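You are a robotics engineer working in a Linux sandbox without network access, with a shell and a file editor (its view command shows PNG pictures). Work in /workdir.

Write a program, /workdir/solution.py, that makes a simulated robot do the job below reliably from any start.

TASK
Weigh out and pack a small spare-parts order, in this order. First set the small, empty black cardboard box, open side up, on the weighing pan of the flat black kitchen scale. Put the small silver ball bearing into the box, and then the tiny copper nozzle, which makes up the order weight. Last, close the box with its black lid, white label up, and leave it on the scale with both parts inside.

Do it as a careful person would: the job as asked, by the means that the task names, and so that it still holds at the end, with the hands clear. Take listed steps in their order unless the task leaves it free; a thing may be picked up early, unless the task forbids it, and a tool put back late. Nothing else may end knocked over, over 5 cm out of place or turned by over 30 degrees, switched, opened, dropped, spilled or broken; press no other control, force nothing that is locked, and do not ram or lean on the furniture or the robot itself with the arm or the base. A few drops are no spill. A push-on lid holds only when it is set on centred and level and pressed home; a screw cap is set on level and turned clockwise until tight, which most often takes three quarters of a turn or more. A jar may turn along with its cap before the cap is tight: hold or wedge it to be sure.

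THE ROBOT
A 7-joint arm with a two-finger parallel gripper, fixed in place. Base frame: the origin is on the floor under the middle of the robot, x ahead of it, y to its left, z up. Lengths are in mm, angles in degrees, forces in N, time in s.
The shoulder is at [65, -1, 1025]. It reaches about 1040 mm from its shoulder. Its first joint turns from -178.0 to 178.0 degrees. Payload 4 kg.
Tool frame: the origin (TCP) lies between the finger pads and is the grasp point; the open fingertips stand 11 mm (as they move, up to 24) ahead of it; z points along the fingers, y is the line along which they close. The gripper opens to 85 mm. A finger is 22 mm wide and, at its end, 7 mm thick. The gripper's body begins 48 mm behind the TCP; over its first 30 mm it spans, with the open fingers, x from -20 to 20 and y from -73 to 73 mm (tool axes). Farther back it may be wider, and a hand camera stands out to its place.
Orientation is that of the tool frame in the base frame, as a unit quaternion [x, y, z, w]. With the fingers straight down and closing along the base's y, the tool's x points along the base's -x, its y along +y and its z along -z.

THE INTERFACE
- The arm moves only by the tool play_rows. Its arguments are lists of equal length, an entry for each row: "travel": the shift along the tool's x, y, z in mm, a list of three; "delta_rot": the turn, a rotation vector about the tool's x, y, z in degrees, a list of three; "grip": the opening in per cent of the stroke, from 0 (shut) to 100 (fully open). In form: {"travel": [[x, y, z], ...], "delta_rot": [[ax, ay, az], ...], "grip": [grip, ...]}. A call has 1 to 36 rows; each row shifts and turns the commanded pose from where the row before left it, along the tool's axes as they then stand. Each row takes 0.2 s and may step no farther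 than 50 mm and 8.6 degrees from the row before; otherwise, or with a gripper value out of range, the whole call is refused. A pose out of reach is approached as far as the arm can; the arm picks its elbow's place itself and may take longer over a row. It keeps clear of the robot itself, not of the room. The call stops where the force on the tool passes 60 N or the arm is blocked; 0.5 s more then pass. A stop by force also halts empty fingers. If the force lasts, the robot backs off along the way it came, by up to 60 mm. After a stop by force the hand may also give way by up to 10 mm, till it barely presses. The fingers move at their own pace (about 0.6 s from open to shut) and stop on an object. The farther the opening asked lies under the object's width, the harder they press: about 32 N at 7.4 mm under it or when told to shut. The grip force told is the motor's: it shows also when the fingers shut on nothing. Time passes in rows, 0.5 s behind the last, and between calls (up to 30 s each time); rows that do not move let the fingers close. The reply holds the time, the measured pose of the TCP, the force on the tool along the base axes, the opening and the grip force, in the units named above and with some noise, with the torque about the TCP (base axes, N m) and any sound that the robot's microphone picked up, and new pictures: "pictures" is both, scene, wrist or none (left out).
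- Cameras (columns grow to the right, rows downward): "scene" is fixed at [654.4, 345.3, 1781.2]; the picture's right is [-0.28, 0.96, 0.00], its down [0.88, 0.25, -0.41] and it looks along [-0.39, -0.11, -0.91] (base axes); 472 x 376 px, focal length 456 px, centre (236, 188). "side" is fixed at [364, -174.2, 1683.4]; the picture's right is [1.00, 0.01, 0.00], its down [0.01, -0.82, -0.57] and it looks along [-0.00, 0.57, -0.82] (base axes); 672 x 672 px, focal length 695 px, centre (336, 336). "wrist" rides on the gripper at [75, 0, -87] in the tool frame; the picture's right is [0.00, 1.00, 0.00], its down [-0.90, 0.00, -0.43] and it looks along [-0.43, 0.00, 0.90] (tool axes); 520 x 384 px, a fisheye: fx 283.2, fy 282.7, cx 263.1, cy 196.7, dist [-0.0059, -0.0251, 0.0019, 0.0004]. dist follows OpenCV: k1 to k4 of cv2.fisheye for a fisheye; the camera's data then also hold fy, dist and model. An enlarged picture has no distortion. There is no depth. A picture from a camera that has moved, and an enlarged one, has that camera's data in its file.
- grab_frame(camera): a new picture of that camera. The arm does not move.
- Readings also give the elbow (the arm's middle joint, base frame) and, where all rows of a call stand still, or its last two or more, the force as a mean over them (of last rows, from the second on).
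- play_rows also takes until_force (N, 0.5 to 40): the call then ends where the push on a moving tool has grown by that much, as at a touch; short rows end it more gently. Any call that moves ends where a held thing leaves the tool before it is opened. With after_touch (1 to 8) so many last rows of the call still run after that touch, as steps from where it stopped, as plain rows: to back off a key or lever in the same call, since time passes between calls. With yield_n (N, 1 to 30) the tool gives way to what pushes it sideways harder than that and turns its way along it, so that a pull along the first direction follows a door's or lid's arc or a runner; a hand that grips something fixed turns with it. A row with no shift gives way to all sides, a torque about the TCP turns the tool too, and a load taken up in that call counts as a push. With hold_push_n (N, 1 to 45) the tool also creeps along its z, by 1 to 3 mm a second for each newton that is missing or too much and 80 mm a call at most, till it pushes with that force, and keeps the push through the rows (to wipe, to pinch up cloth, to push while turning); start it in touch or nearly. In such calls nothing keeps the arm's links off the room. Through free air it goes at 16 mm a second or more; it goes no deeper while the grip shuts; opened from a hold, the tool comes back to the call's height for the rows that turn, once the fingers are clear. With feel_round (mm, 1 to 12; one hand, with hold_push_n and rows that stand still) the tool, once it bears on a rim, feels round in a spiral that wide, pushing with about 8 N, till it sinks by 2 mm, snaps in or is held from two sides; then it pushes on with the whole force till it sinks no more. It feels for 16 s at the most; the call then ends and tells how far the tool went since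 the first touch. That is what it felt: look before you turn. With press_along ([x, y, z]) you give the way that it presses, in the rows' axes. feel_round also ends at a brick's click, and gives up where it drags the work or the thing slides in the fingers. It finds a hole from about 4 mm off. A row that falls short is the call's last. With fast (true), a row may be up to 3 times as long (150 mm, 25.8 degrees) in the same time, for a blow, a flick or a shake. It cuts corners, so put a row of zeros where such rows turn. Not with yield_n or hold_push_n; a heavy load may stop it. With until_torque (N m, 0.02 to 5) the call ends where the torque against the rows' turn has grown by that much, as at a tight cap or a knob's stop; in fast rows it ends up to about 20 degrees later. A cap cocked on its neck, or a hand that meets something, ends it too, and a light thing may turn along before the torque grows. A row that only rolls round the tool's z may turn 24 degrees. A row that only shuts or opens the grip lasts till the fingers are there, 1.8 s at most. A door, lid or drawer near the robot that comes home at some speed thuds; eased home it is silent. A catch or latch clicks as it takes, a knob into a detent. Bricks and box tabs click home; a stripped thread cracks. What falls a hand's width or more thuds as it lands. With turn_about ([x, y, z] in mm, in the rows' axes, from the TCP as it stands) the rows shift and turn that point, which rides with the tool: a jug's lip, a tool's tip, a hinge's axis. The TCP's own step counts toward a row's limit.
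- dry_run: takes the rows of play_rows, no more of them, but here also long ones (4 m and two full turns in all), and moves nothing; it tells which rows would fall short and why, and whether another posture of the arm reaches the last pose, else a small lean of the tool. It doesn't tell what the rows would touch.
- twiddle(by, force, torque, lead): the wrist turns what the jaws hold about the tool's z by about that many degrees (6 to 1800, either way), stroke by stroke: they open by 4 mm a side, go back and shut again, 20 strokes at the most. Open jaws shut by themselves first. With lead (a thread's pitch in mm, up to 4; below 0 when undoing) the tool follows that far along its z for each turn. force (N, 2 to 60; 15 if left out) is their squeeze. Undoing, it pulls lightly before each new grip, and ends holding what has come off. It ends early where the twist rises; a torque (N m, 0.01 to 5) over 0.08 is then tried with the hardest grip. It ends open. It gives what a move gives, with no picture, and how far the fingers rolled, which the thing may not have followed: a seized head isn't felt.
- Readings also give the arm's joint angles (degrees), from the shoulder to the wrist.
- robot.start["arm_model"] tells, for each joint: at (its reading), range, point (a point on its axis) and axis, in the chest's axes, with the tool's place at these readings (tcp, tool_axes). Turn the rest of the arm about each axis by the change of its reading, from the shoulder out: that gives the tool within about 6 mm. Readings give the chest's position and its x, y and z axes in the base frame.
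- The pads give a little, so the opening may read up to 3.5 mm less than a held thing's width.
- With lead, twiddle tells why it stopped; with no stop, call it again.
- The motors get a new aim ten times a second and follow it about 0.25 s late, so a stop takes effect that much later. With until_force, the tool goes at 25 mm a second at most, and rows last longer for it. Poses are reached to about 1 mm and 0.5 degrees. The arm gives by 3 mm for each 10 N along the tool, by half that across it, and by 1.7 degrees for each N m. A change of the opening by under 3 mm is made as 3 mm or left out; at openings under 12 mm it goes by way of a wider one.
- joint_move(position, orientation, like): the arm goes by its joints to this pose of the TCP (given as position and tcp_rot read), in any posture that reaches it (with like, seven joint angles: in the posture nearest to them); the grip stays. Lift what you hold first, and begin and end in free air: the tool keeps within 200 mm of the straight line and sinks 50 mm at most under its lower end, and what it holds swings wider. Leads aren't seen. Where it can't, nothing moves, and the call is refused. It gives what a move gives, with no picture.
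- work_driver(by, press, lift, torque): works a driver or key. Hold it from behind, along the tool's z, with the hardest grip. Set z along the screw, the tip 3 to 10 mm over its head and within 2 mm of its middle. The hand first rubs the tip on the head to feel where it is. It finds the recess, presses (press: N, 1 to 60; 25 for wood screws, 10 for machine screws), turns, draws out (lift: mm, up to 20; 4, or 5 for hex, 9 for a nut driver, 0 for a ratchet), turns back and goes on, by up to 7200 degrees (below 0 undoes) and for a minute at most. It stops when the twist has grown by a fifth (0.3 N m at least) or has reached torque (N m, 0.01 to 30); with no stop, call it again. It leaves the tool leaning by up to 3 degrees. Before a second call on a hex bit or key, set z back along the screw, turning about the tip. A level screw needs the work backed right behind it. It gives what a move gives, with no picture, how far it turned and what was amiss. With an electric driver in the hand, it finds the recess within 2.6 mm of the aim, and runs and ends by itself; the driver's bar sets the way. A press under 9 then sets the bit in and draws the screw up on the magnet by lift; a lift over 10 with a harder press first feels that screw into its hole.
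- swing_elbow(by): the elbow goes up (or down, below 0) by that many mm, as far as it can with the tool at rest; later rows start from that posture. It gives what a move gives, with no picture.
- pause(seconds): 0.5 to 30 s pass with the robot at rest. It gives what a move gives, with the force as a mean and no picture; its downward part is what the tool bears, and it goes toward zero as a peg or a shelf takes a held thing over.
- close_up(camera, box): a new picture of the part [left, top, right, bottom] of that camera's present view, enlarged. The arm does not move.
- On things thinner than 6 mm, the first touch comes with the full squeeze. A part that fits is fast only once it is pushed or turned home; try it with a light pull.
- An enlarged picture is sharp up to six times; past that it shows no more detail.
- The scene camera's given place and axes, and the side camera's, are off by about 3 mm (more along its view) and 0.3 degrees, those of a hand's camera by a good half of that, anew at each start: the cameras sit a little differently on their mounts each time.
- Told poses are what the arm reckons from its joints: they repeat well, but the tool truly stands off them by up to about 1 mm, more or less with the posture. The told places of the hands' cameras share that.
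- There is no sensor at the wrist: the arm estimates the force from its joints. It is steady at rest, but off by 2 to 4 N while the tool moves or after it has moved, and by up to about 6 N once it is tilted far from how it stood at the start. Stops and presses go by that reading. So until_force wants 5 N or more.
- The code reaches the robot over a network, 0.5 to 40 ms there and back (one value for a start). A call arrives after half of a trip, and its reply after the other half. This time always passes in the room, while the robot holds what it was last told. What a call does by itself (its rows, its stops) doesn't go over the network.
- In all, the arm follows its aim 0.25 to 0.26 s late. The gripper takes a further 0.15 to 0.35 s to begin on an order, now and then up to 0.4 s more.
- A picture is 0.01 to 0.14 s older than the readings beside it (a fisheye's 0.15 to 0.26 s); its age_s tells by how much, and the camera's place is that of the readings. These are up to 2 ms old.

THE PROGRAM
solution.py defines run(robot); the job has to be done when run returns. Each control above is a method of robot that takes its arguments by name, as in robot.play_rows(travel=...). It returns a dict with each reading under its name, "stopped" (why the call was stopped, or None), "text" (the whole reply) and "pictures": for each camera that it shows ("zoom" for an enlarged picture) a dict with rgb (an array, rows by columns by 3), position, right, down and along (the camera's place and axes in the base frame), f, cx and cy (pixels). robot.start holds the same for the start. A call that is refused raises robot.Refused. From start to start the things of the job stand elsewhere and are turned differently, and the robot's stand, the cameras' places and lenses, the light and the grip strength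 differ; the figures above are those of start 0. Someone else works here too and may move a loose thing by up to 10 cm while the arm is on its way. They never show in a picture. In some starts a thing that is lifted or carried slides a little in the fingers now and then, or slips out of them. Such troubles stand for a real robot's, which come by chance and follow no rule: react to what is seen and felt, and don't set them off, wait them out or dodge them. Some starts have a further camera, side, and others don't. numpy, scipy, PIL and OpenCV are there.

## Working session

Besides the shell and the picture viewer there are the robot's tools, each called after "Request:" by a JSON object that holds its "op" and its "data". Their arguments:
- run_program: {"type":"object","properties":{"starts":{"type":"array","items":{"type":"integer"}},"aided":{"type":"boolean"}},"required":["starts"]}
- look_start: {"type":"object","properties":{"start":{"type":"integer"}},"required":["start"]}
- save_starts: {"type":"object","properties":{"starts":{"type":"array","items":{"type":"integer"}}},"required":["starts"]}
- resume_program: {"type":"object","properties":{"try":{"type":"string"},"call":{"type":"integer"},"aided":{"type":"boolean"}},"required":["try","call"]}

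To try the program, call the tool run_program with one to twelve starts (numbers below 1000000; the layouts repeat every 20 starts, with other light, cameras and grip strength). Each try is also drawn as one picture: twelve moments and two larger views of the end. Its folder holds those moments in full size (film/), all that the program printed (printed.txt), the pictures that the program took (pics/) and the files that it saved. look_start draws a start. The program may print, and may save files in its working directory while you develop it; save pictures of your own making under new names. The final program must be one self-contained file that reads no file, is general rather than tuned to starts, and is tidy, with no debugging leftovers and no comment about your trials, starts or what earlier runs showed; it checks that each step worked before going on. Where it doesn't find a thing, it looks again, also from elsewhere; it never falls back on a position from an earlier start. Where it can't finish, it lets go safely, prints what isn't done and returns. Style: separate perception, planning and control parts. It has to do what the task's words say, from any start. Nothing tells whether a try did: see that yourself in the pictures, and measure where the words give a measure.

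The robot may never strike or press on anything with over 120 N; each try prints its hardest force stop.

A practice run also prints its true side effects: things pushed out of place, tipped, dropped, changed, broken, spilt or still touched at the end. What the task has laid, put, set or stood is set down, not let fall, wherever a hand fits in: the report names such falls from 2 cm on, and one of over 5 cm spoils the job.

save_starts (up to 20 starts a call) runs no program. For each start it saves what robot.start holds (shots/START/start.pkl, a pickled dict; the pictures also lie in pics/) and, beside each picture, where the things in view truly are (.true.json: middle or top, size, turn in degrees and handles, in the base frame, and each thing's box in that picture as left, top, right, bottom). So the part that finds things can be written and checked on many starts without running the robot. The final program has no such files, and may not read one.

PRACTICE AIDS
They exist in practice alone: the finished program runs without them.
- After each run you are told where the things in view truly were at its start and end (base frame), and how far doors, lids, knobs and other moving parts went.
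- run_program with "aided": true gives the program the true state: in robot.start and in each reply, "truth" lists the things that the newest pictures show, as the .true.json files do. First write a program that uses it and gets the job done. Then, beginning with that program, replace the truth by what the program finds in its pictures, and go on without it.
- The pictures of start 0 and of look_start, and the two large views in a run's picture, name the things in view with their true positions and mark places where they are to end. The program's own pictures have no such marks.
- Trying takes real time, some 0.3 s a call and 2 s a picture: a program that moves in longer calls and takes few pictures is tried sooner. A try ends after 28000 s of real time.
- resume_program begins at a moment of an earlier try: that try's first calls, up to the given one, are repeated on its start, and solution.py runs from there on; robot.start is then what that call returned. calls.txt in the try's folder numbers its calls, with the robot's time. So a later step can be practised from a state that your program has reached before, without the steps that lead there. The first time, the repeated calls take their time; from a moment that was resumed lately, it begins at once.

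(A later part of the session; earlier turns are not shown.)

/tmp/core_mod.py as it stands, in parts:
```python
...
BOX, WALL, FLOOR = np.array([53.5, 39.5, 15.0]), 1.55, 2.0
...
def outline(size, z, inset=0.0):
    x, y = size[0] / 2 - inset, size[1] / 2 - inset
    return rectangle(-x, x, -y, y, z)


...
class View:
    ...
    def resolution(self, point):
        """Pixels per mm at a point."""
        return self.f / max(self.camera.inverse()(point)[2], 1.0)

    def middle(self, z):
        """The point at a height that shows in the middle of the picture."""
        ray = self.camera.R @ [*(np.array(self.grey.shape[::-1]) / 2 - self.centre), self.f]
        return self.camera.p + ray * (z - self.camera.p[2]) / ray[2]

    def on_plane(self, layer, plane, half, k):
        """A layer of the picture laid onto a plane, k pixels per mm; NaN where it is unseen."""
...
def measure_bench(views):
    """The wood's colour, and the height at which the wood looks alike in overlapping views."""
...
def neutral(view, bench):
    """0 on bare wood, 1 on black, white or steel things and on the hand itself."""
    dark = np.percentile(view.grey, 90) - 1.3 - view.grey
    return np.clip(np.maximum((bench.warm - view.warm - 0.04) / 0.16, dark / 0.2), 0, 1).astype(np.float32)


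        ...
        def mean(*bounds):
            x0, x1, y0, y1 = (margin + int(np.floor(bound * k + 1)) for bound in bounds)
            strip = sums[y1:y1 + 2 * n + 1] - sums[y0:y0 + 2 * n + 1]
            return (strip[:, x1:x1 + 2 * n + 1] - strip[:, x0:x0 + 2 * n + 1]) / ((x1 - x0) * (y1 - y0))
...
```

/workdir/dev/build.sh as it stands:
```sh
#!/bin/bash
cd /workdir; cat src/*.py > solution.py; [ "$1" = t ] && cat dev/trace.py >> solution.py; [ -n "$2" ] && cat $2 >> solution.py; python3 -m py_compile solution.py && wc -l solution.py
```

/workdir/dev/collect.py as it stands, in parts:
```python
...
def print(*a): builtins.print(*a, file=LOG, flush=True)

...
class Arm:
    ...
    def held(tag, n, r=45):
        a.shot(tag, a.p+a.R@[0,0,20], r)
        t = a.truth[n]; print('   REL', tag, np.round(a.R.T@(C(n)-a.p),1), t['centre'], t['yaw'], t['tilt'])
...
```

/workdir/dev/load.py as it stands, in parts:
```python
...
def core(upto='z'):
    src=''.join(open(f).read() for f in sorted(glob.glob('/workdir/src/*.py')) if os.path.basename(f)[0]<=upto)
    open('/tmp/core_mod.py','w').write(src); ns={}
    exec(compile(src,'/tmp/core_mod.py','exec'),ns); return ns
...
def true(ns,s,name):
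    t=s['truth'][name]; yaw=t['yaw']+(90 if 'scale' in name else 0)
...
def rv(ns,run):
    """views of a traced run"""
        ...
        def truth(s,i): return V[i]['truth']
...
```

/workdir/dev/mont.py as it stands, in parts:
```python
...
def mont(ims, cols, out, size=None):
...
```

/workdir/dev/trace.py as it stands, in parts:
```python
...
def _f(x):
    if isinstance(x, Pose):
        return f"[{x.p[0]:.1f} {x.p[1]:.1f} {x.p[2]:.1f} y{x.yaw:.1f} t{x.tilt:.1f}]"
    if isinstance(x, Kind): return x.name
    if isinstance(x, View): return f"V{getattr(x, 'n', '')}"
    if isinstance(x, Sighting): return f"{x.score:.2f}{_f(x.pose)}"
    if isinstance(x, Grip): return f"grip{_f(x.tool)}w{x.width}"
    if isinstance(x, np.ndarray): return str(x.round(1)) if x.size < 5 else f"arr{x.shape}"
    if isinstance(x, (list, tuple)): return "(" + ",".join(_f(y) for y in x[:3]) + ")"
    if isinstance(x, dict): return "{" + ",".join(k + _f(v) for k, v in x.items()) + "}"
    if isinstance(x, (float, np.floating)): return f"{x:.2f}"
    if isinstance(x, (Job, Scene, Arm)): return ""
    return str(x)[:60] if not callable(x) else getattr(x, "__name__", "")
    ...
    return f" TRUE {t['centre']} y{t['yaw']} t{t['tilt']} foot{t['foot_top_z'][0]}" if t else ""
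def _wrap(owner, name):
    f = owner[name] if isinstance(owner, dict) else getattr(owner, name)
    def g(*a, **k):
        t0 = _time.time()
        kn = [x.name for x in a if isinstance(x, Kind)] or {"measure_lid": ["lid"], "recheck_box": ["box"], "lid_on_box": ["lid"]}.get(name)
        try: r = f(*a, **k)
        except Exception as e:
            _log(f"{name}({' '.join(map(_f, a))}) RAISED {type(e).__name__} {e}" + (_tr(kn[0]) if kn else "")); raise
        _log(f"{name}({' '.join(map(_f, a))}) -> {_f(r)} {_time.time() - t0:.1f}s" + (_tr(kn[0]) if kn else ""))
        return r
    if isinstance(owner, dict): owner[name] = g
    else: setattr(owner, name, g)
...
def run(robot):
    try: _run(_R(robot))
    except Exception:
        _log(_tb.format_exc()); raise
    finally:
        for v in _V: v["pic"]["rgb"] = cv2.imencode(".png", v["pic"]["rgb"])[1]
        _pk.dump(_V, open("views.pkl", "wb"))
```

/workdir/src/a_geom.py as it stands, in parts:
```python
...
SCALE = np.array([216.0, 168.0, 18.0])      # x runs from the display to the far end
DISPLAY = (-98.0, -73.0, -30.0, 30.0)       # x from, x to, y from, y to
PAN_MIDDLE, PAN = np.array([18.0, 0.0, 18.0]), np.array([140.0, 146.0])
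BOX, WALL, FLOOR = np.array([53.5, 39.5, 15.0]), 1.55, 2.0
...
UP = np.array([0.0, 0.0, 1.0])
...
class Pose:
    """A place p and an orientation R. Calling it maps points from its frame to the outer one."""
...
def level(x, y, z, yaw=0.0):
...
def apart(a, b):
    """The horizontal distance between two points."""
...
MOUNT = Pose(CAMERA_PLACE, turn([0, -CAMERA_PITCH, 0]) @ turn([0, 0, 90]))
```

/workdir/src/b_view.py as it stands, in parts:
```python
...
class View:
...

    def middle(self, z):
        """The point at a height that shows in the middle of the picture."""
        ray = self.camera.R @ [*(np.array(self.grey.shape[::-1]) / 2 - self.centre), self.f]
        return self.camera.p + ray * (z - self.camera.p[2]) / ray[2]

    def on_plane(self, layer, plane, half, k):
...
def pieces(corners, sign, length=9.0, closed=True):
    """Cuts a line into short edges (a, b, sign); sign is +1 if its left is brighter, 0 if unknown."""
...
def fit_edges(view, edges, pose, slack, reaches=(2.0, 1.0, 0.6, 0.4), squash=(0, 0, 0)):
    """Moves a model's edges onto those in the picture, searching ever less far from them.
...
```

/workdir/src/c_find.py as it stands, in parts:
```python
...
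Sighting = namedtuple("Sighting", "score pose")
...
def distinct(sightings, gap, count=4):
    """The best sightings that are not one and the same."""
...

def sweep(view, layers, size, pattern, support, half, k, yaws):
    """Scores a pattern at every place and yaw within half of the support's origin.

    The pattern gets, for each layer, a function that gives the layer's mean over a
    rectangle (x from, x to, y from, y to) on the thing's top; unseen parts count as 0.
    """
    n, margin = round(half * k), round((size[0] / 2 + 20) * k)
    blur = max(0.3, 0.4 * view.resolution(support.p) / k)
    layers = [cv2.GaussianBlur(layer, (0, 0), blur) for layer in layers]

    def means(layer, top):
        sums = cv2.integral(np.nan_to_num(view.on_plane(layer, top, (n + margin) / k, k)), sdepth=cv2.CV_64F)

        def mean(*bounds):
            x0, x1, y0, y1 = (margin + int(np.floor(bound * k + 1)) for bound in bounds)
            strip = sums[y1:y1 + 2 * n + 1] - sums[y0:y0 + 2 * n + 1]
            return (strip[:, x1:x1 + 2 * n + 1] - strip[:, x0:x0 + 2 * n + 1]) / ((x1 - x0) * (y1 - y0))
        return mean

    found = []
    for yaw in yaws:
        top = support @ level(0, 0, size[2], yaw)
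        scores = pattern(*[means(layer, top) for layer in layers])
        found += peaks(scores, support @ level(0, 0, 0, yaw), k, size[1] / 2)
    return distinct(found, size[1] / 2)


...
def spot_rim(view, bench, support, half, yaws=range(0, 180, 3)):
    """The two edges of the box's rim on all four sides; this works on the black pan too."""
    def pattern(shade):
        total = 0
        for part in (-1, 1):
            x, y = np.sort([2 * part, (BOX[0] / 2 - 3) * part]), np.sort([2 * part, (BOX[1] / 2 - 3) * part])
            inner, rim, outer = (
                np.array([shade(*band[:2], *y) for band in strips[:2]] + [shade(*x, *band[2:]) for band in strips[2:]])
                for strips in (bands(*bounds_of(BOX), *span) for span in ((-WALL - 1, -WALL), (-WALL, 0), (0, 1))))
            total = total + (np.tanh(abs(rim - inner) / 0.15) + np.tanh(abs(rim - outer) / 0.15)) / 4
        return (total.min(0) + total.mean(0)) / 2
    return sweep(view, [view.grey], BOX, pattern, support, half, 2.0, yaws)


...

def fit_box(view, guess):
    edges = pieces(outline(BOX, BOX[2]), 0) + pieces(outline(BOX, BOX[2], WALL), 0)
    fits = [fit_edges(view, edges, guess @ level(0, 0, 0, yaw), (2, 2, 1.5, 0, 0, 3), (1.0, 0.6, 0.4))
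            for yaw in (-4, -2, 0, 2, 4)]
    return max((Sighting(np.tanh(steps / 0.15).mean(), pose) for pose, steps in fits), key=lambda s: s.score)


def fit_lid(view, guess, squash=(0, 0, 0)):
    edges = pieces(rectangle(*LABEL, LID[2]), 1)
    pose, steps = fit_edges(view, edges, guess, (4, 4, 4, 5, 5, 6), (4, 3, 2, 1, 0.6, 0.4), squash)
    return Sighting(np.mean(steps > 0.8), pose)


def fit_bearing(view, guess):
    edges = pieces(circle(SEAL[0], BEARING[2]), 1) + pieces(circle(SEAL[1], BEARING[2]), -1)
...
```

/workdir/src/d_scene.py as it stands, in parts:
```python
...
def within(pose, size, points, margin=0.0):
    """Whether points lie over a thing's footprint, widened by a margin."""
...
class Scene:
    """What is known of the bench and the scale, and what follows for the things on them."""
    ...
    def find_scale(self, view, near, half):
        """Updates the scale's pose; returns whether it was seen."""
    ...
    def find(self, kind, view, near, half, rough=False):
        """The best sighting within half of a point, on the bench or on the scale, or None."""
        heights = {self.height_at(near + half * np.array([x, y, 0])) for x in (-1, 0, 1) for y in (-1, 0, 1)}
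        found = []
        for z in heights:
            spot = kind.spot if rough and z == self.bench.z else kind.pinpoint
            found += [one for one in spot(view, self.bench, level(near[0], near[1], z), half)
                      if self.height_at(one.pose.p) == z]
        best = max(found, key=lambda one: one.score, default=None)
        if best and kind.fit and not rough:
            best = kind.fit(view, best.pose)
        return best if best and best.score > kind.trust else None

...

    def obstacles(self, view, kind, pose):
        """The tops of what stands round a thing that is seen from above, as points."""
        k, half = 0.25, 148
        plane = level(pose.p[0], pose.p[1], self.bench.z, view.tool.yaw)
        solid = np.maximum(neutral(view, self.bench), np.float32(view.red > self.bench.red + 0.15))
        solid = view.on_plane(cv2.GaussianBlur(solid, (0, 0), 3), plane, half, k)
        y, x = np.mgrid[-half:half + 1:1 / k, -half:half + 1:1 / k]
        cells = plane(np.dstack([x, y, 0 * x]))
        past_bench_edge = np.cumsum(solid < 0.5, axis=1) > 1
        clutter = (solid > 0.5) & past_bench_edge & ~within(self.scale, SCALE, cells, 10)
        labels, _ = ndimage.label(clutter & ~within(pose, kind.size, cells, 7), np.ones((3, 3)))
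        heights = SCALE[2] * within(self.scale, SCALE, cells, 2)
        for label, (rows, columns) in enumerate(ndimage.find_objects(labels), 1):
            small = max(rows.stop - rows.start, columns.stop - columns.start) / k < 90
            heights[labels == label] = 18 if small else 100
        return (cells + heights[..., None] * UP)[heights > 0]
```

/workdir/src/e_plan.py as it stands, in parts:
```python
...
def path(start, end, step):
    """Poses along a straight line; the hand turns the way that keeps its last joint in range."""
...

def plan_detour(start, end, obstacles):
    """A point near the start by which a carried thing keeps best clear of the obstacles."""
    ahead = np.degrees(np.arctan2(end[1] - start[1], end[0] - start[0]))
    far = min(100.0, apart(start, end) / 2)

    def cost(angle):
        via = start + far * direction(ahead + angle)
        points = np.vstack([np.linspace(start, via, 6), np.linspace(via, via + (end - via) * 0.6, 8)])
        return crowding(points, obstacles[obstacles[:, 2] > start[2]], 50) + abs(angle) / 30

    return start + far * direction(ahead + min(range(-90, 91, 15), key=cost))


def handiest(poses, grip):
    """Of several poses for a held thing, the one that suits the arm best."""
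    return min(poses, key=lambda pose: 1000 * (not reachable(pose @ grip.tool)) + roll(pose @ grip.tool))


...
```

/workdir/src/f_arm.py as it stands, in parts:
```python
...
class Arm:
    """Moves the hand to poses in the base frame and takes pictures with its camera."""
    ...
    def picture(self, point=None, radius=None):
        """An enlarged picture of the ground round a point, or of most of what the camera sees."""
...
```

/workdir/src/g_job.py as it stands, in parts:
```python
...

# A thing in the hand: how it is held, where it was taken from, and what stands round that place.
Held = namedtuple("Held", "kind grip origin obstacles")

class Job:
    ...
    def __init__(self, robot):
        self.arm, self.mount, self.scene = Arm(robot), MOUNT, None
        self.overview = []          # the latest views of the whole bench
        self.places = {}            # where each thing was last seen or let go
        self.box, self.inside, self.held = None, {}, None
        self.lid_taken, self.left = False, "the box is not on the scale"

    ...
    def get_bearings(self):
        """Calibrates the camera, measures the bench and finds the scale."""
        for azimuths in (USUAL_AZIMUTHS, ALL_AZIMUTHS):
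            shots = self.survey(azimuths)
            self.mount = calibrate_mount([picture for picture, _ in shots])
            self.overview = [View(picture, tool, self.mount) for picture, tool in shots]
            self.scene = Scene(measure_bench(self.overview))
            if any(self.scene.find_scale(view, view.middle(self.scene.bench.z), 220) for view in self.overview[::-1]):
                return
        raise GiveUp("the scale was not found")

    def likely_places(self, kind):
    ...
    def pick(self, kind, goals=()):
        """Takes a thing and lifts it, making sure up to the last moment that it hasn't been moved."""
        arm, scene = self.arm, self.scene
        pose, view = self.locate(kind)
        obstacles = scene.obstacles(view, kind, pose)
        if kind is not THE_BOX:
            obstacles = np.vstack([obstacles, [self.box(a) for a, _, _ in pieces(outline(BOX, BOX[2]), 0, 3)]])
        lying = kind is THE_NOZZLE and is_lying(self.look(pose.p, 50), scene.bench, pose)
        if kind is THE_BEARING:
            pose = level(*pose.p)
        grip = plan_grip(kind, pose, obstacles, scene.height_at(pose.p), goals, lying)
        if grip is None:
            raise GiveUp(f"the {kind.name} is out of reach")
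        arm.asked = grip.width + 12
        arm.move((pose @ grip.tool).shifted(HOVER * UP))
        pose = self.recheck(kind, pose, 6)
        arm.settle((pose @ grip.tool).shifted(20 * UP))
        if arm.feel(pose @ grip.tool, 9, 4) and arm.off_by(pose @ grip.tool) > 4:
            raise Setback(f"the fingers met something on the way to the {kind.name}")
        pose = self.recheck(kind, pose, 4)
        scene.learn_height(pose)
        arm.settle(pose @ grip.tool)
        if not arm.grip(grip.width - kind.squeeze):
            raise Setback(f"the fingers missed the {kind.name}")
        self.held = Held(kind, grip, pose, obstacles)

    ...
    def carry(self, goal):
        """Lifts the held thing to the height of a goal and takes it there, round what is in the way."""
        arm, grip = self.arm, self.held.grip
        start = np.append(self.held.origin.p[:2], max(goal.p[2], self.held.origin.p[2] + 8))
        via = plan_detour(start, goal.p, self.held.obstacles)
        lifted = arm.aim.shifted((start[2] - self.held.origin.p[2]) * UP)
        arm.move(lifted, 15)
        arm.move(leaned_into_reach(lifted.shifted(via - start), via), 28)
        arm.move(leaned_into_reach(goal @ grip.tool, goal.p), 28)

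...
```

View /workdir/v/a.png

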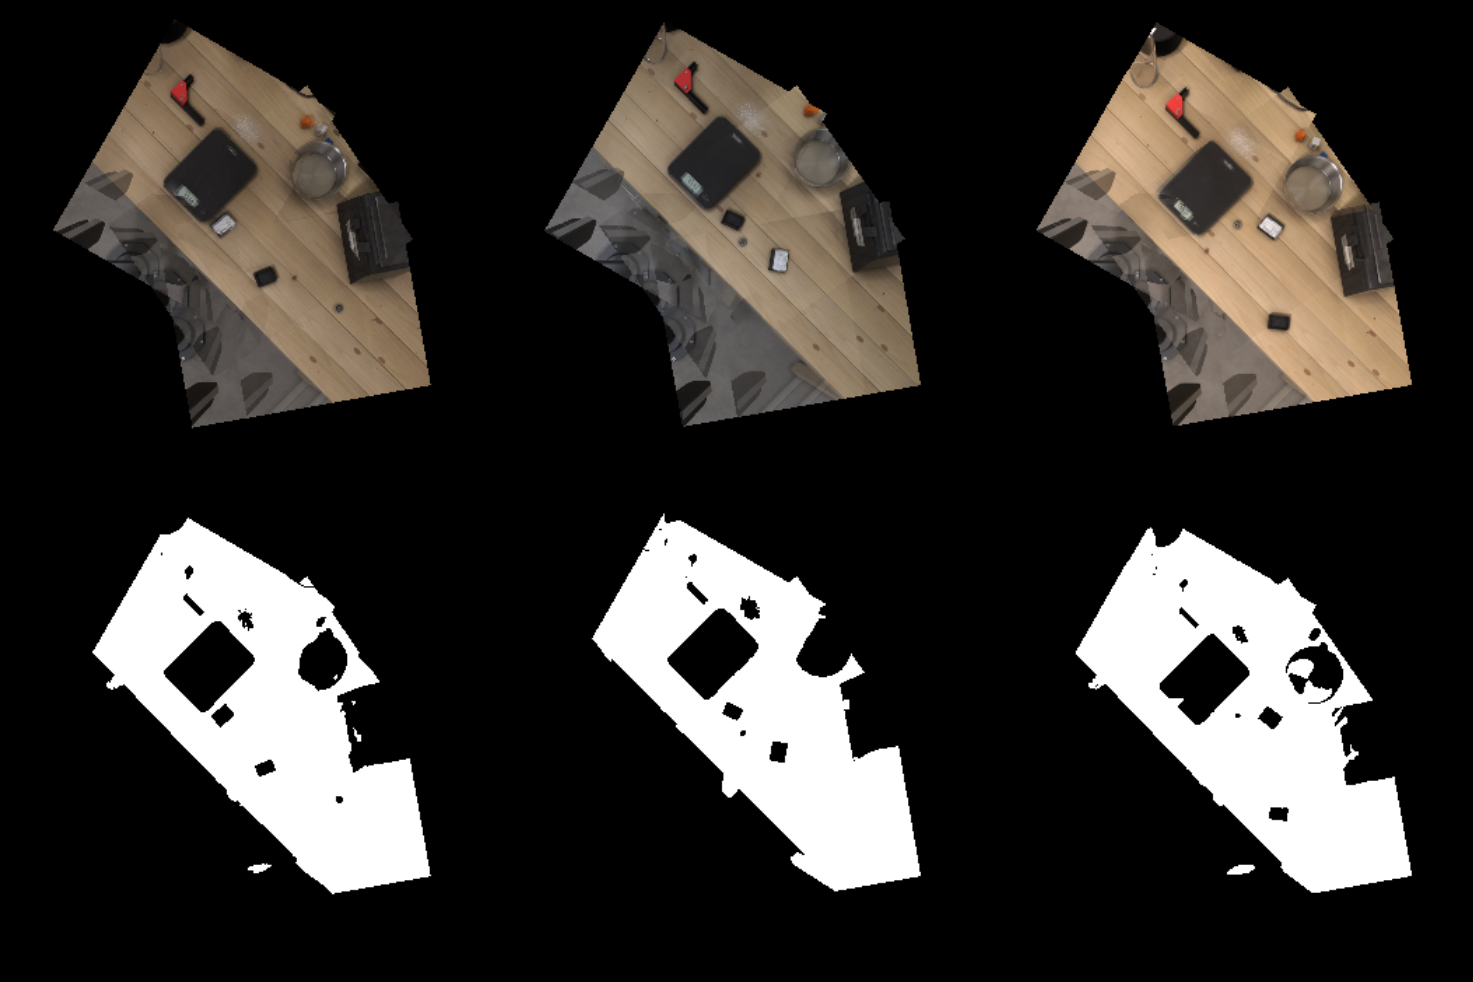

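```bash
cd /workdir && python3 - <<'E'
p='src/a_geom.py'; s=open(p).read()
s=s.replace('''PAN_MIDDLE, PAN =''','''BUTTON = np.array([-87.0, -57.0, 21.0])     # the top of the tare button
PAN_MIDDLE, PAN =''')
open(p,'w').write(s)

p='src/d_scene.py'; s=open(p).read()
i=s.index('    def obstacles(self, view, kind, pose):')
s=s[:i].rstrip()+'''


class Map:
    """A plan of the bench: where the latest views showed wood, and how tall the rest may be."""

    CELL, HALF, LOW, TALL = 4, 1100, 18.0, 100.0

    def __init__(self, scene):
        y, x = np.mgrid[-self.HALF:self.HALF + 1:self.CELL, -self.HALF:self.HALF + 1:self.CELL]
        self.scene, self.cells, self.solid = scene, np.dstack([x, y, 0.0 * x]), np.ones(x.shape)

    def take_in(self, view):
        """Adds a view from above, except where the open fingers hide the bench."""
        bench = self.scene.bench
        solid = np.maximum(neutral(view, bench), np.float32(view.red > bench.red + 0.15))
        solid = cv2.GaussianBlur(solid, (0, 0), 0.4 * self.CELL * view.resolution(view.middle(bench.z)))
        down, right = (np.indices(solid.shape) - view.centre[::-1, None, None]) / view.f
        solid[(down > 0.12) & (abs(right) > 0.28)] = np.nan
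        laid = view.on_plane(solid, level(0, 0, bench.z), self.HALF, 1 / self.CELL)
        self.solid = np.where(np.isnan(laid), self.solid, laid)

    def at(self, layer, points):
        index = np.clip(np.round((points + self.HALF) / self.CELL).astype(int), 0, len(layer) - 1)
        return layer[index[..., 1], index[..., 0]]

    def heights(self, kind, pose):
        """Heights over the bench of all but one thing. Large shapes and the unseen count as tall."""
        scale = self.scene.scale
        others = (self.solid > 0.5) & ~within(scale, SCALE, self.cells, 10) & ~within(pose, kind.size, self.cells, 7)
        labels, _ = ndimage.label(ndimage.binary_closing(others, iterations=2) | others, np.ones((3, 3)))
        heights = SCALE[2] * within(scale, SCALE, self.cells, 2)
        heights[within(scale @ Pose(BUTTON), (20, 20), self.cells)] = BUTTON[2] + 2
        for label, patch in enumerate(ndimage.find_objects(labels), 1):
            small = max(labels[patch].shape) * self.CELL < 90
            heights[patch][labels[patch] == label] = self.LOW if small else self.TALL
        return heights

    def obstacles(self, kind, pose):
        """The tops of what stands on the bench round a thing, as points."""
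        labels, _ = ndimage.label(ndimage.binary_opening(self.solid < 0.5, iterations=4))
        wood = labels == 1 + np.argmax(np.bincount(labels.ravel())[1:])
        hull = cv2.convexHull(np.int32(np.argwhere(wood)[:, ::-1]))
        on_bench = cv2.fillConvexPoly(np.zeros(wood.shape, np.uint8), hull, 1) > 0
        heights = self.heights(kind, pose)
        near = on_bench & (heights > 0) & within(pose, (280, 280), self.cells)
        return self.cells[near] + (self.scene.bench.z + heights[near, None]) * UP

    def hazards(self, kind, pose):
        """How unwise it is to carry a thing over each place: near tall things, the edge, or loose things."""
        heights = self.heights(kind, pose)
        loose = (heights > 0) & ~(within(self.scene.scale, SCALE, self.cells, 2) & (heights <= SCALE[2]))
        to_tall, to_loose = (ndimage.distance_transform_edt(~m) * self.CELL for m in (heights == self.TALL, loose))
        return 60 * np.clip(1 - to_tall / 100, 0, 1) ** 2 + 3 * np.clip(1 - to_loose / (kind.size[0] / 2 + 25), 0, 1)
'''
s=s.replace('''        best = max(found, key=lambda one: one.score, default=None)
        if best and kind.fit and not rough:
            best = kind.fit(view, best.pose)
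        return''','''        if kind.fit and not rough:
            found = [kind.fit(view, one.pose) for one in found if one.score > 0.3]
        best = max(found, key=lambda one: one.score, default=None)
        return''')
open(p,'w').write(s)

p='src/e_plan.py'; s=open(p).read()
i=s.index('def plan_detour'); j=s.index('def handiest')
s=s[:i]+'''def plan_detour(start, end, chart, hazards):
    """The point by way of which a thing is best carried from start to end."""
    across = np.cross(UP, end - start) / max(apart(start, end), 1.0)
    vias = np.array([start + (end - start) * along + across * aside
                     for along in (0.3, 0.5, 0.1, 0.7) for aside in np.arange(-180, 181, 15)])
    t, cost = np.linspace(0, 1, 40)[:, None, None], 0
    for point in (start, end):
        hazard = chart.at(hazards, point + (vias - point) * t).mean(0)
        cost = cost + np.linalg.norm(vias - point, axis=1) * (1 + hazard)
    return vias[np.argmin(cost.round())]


'''+s[j:]
open(p,'w').write(s)

p='src/g_job.py'; s=open(p).read()
s=s.replace('''# A thing in the hand: how it is held, where it was taken from, and what stands round that place.
Held = namedtuple("Held", "kind grip origin obstacles")''','''# A thing in the hand: how it is held, and where it was taken from.
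Held = namedtuple("Held", "kind grip origin")''')
s=s.replace("self.arm, self.mount, self.scene = Arm(robot), MOUNT, None","self.arm, self.mount, self.scene, self.map = Arm(robot), MOUNT, None, None")
s=s.replace('''            self.scene = Scene(measure_bench(self.overview))
''','''            self.scene = Scene(measure_bench(self.overview))
            self.map = Map(self.scene)
            for view in self.overview:
                self.map.take_in(view)
''')
s=s.replace('''        obstacles = scene.obstacles(view, kind, pose)
''','''        self.map.take_in(view)
        obstacles = self.map.obstacles(kind, pose)
''')
s=s.replace("Held(kind, grip, pose, obstacles)","Held(kind, grip, pose)")
s=s.replace("via = plan_detour(start, goal.p, self.held.obstacles)","via = plan_detour(start, goal.p, self.map, self.map.hazards(self.held.kind, self.held.origin))")
open(p,'w').write(s)

p='dev/trace.py'; s=open(p).read()
s=s.replace('''        t0 = _time.time()
''','''        t0 = _time.time()
        if isinstance(a[0], Scene): _C.append(dict(name=name, args=[_s(x) for x in a[1:]], bench=tuple(a[0].bench), scale=_s(a[0].scale), truth=dict(_T)))
''')
s=s.replace('''def _wrap(''','''_C = []
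def _s(x):
    if isinstance(x, Pose): return ("pose", x.p, x.R)
    if isinstance(x, Kind): return ("kind", x.name)
    if isinstance(x, View): return ("view", x.n)
    return ("raw", x)
def _wrap(''',1)
s=s.replace('''        _pk.dump(_V, open("views.pkl", "wb"))''','''        _pk.dump(_V, open("views.pkl", "wb")); _pk.dump(_C, open("scene_calls.pkl", "wb"))''')
s=s.replace("(Job, Scene, Arm)","(Job, Scene, Arm, Map)").replace("_time.time()","_time.process_time()")
open(p,'w').write(s)
E
cat > /tmp/a.py <<'E'
import sys,time; sys.path.insert(0,'/workdir/dev')
from load import *
ns=core('f'); ims=[]
for r,wide,name,kind,end in (('010_start6',25,'ball bearing','THE_BEARING',(455,462)),('010_start3',7,'nozzle box lid','THE_LID',(400,497)),('010_start4',7,'nozzle box','THE_BOX',(444,473))):
    V=rv(ns,r); vs=[V[i] for i in range(1,7)]
    sc=ns['Scene'](ns['measure_bench'](vs)); any(sc.find_scale(v,v.middle(sc.bench.z),220) for v in vs[::-1])
    m=ns['Map'](sc); t0=time.time()
    for v in vs+[V[wide]]: m.take_in(v)
    pose=true(ns,dict(truth=V.truth(wide)),name); K=ns[kind]
    t1=time.time(); h=m.heights(K,pose); ob=m.obstacles(K,pose); hz=m.hazards(K,pose)
    e=np.array([*end,880.]); via=ns['plan_detour'](pose.p,e,m,hz); print(via,len(ob),t1-t0,time.time()-t1)
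    a=np.dstack([np.uint8(h*2.5),np.uint8(np.clip(hz*8,0,255)),np.zeros(h.shape,np.uint8)])
    px=lambda p:tuple(int(round((c+1100)/4)) for c in p[:2])
    for o in ob: a[px(o)[1],px(o)[0],2]=255
    cv2.line(a,px(pose.p),px(via),(255,255,255)); cv2.line(a,px(via),px(e),(255,255,255))
    ims.append(cv2.resize(a[220:500,280:540][::-1],None,fx=1.8,fy=1.8,interpolation=0))
mont(ims,3,'/workdir/v/a.png')
E
python3 /tmp/a.py
```

```text
[751.16  73.64 880.  ] 9 0.07029247283935547 0.2549774646759033
[563.85 426.56 880.  ] 102 0.07403898239135742 0.23022913932800293
[476.31 342.2  880.  ] 17 0.06868863105773926 0.27065563201904297
```

View /workdir/v/a.png

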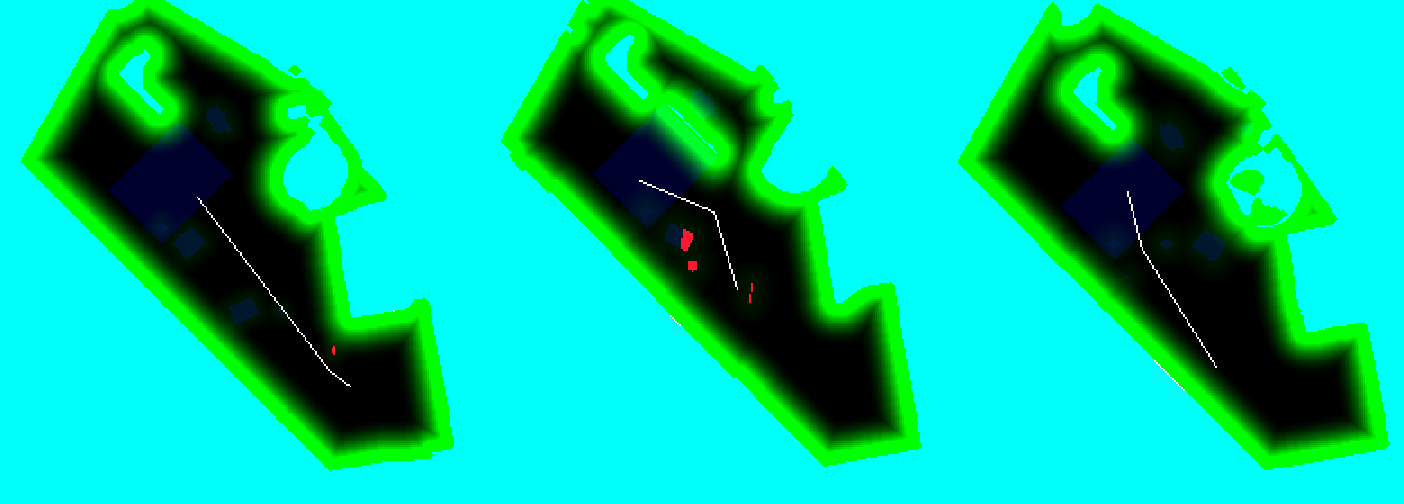

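```bash
cd /workdir && python3 - <<'E'
p='src/d_scene.py'; s=open(p).read()
s=s.replace('''        for label, patch in enumerate(ndimage.find_objects(labels), 1):
            small = max(labels[patch].shape) * self.CELL < 90
            heights[patch][labels[patch] == label] = self.LOW if small else self.TALL
''','''        for label, patch in enumerate(ndimage.find_objects(labels), 1):
            shape = labels[patch] == label
            large = max(shape.shape) * self.CELL > 90 and ndimage.binary_erosion(shape, iterations=2).any()
            heights[patch][shape] = self.TALL if large else self.LOW
''')
open(p,'w').write(s)
p='src/c_find.py'; s=open(p).read()
s=s.replace("def sweep(view, layers, size, pattern, support, half, k, yaws):","def sweep(view, layers, size, pattern, support, half, k, yaws, gap=20):")
s=s.replace("k, size[1] / 2)\n    return distinct(found, size[1] / 2)","k, gap)\n    return distinct(found, gap)")
s=s.replace("return sweep(view, [view.grey], BOX, pattern, support, half, 2.0, yaws)","return sweep(view, [view.grey], BOX, pattern, support, half, 2.0, yaws, 1.2)")
open(p,'w').write(s)
E
cat > /tmp/a.py <<'E'
import sys,time; sys.path.insert(0,'/workdir/dev')
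from load import *
ns=core('f'); V=rv(ns,'010_start4'); b=ns['Bench'](877.6,0.42,0.18)
for i in (8,11,14):
  v=V[i]
  for z in (877.6,880):
    for one in ns['spot_rim'](v,b,ns['level'](641.5,81.5,z),12):
        f=ns['fit_box'](v,one.pose); print(i,z,round(one.score,2),one.pose.p,round(one.pose.yaw),'->',round(f.score,2),f.pose.p,round(f.pose.yaw,1))
E
python3 /tmp/a.py
```

```text
8 877.6 0.88 [650.01  81.11 877.6 ] 174 -> 0.73 [649.26  80.87 880.74] 173.3
8 877.6 0.84 [640.06  82.15 877.6 ] 174 -> 0.9 [641.2   81.79 880.12] 173.3
8 877.6 0.83 [639.9   80.66 877.6 ] 174 -> 0.88 [640.32  81.2  872.41] 173.3
8 877.6 0.68 [642.58  81.78 877.6 ] 168 -> 0.94 [642.88  81.61 880.67] 173.3
8 880 0.86 [650.01  81.11 880.  ] 174 -> 0.75 [649.23  80.87 880.87] 173.3
8 880 0.83 [640.51  81.66 880.  ] 171 -> 1.0 [641.27  81.8  880.57] 173.3
8 880 0.79 [640.75  83.14 880.  ] 171 -> 0.82 [641.24  81.86 880.33] 173.5
8 880 0.71 [642.58  81.78 880.  ] 168 -> 0.94 [642.88  81.61 880.76] 173.3
11 877.6 0.87 [649.95  80.61 877.6 ] 174 -> 0.74 [649.27  80.33 880.4 ] 173.3
11 877.6 0.84 [639.85  80.17 877.6 ] 174 -> 0.65 [639.47  79.87 879.88] 173.3
11 877.6 0.84 [640.01  81.66 877.6 ] 174 -> 0.91 [639.66  81.46 880.12] 173.3
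11 877.6 0.69 [642.48  81.29 877.6 ] 168 -> 0.89 [642.81  81.09 880.39] 173.3
11 880 0.85 [649.46  80.66 880.  ] 174 -> 0.75 [649.28  80.33 880.57] 173.2
11 880 0.83 [640.51  81.66 880.  ] 171 -> 1.0 [641.24  81.27 880.31] 173.3
11 880 0.79 [639.85  80.17 880.  ] 174 -> 0.63 [639.48  79.87 879.97] 173.3
11 880 0.76 [642.57  81.84 880.  ] 171 -> 0.95 [642.83  81.09 880.59] 173.3
14 877.6 0.87 [650.45  80.56 877.6 ] 174 -> 0.72 [650.05  80.3  880.89] 173.2
14 877.6 0.85 [641.5  81.5 877.6] 174 -> 1.0 [641.53  81.32 880.72] 173.2
14 877.6 0.81 [641.34  80.01 877.6 ] 174 -> 0.92 [641.48  81.31 880.45] 173.2
14 877.6 0.69 [649.5  81.5 877.6] 0 -> 0.42 [649.71  81.05 879.94] -4.3
14 880 0.86 [650.45  80.56 880.  ] 174 -> 0.75 [649.91  80.32 881.19] 173.1
14 880 0.83 [641.    81.55 880.  ] 174 -> 1.0 [641.53  81.32 880.79] 173.2
14 880 0.8 [642.49  81.4  880.  ] 174 -> 1.0 [641.53  81.32 880.79] 173.2
14 880 0.67 [646.01  85.94 880.  ] 153 -> 0.45 [645.97  85.75 879.85] 153.3
```

```bash
cd /workdir && python3 - <<'E'
p='src/c_find.py'; s=open(p).read()
i=s.index('def fit_box'); j=s.index('def fit_lid')
s=s[:i]+'''def fit_box(view, guess):
    """The rim's two edges are easily taken for one another, so the fit is tried a wall's width aside too."""
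    edges = pieces(outline(BOX, BOX[2]), 0) + pieces(outline(BOX, BOX[2], WALL), 0)

    def best_from(poses):
        fits = [fit_edges(view, edges, pose, (2, 2, 1.5, 0, 0, 3), (1.0, 0.6, 0.4)) for pose in poses]
        return max((Sighting(np.tanh(steps / 0.15).mean(), pose) for pose, steps in fits), key=lambda s: s.score)

    first = best_from([guess @ level(0, 0, 0, yaw) for yaw in (-3, 0, 3)])
    again = Pose(view.slid(first.pose.p + BOX[2] * UP, guess.p[2] + BOX[2]) - BOX[2] * UP, first.pose.R)
    return best_from([first.pose] + [again @ level(x, y, 0) for x in (-WALL, 0, WALL) for y in (-WALL, 0, WALL)])


'''+s[j:]
open(p,'w').write(s)
p='src/b_view.py'; s=open(p).read()
s=s.replace('''    def middle(self, z):
        """The point at a height that shows in the middle of the picture."""
        ray = self.camera.R @ [*(np.array(self.grey.shape[::-1]) / 2 - self.centre), self.f]
        return self.camera.p + ray * (z - self.camera.p[2]) / ray[2]
''','''    def slid(self, point, z):
        """The point at a height that shows at the same place in the picture as another."""
        ray = point - self.camera.p
        return self.camera.p + ray * (z - self.camera.p[2]) / ray[2]

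    def middle(self, z):
        """The point at a height that shows in the middle of the picture."""
        return self.slid(self.camera([*(np.array(self.grey.shape[::-1]) / 2 - self.centre), self.f]), z)
''')
open(p,'w').write(s)
E
python3 /tmp/a.py | awk '{print $1,$2,$(NF-4),$(NF-3),$(NF-2),$(NF-1)}' | head -12; dev/build.sh t
```

```text
8 877.6 0.77 [649.19 80.88 880.91]
8 877.6 [641.27 81.8 880.5 ]
8 877.6 [641.27 81.8 880.5 ]
8 877.6 [641.27 81.8 880.5 ]
8 880 0.77 [649.18 80.88 880.86]
8 880 1.0 [641.27 81.8 880.59]
8 880 1.0 [641.27 81.8 880.57]
8 880 1.0 [641.27 81.8 880.59]
11 877.6 0.77 [649.28 80.33 880.43]
11 877.6 1.0 [641.24 81.27 880.25]
11 877.6 1.0 [641.24 81.27 880.25]
11 877.6 1.0 [641.24 81.27 880.25]
1227 solution.py
```

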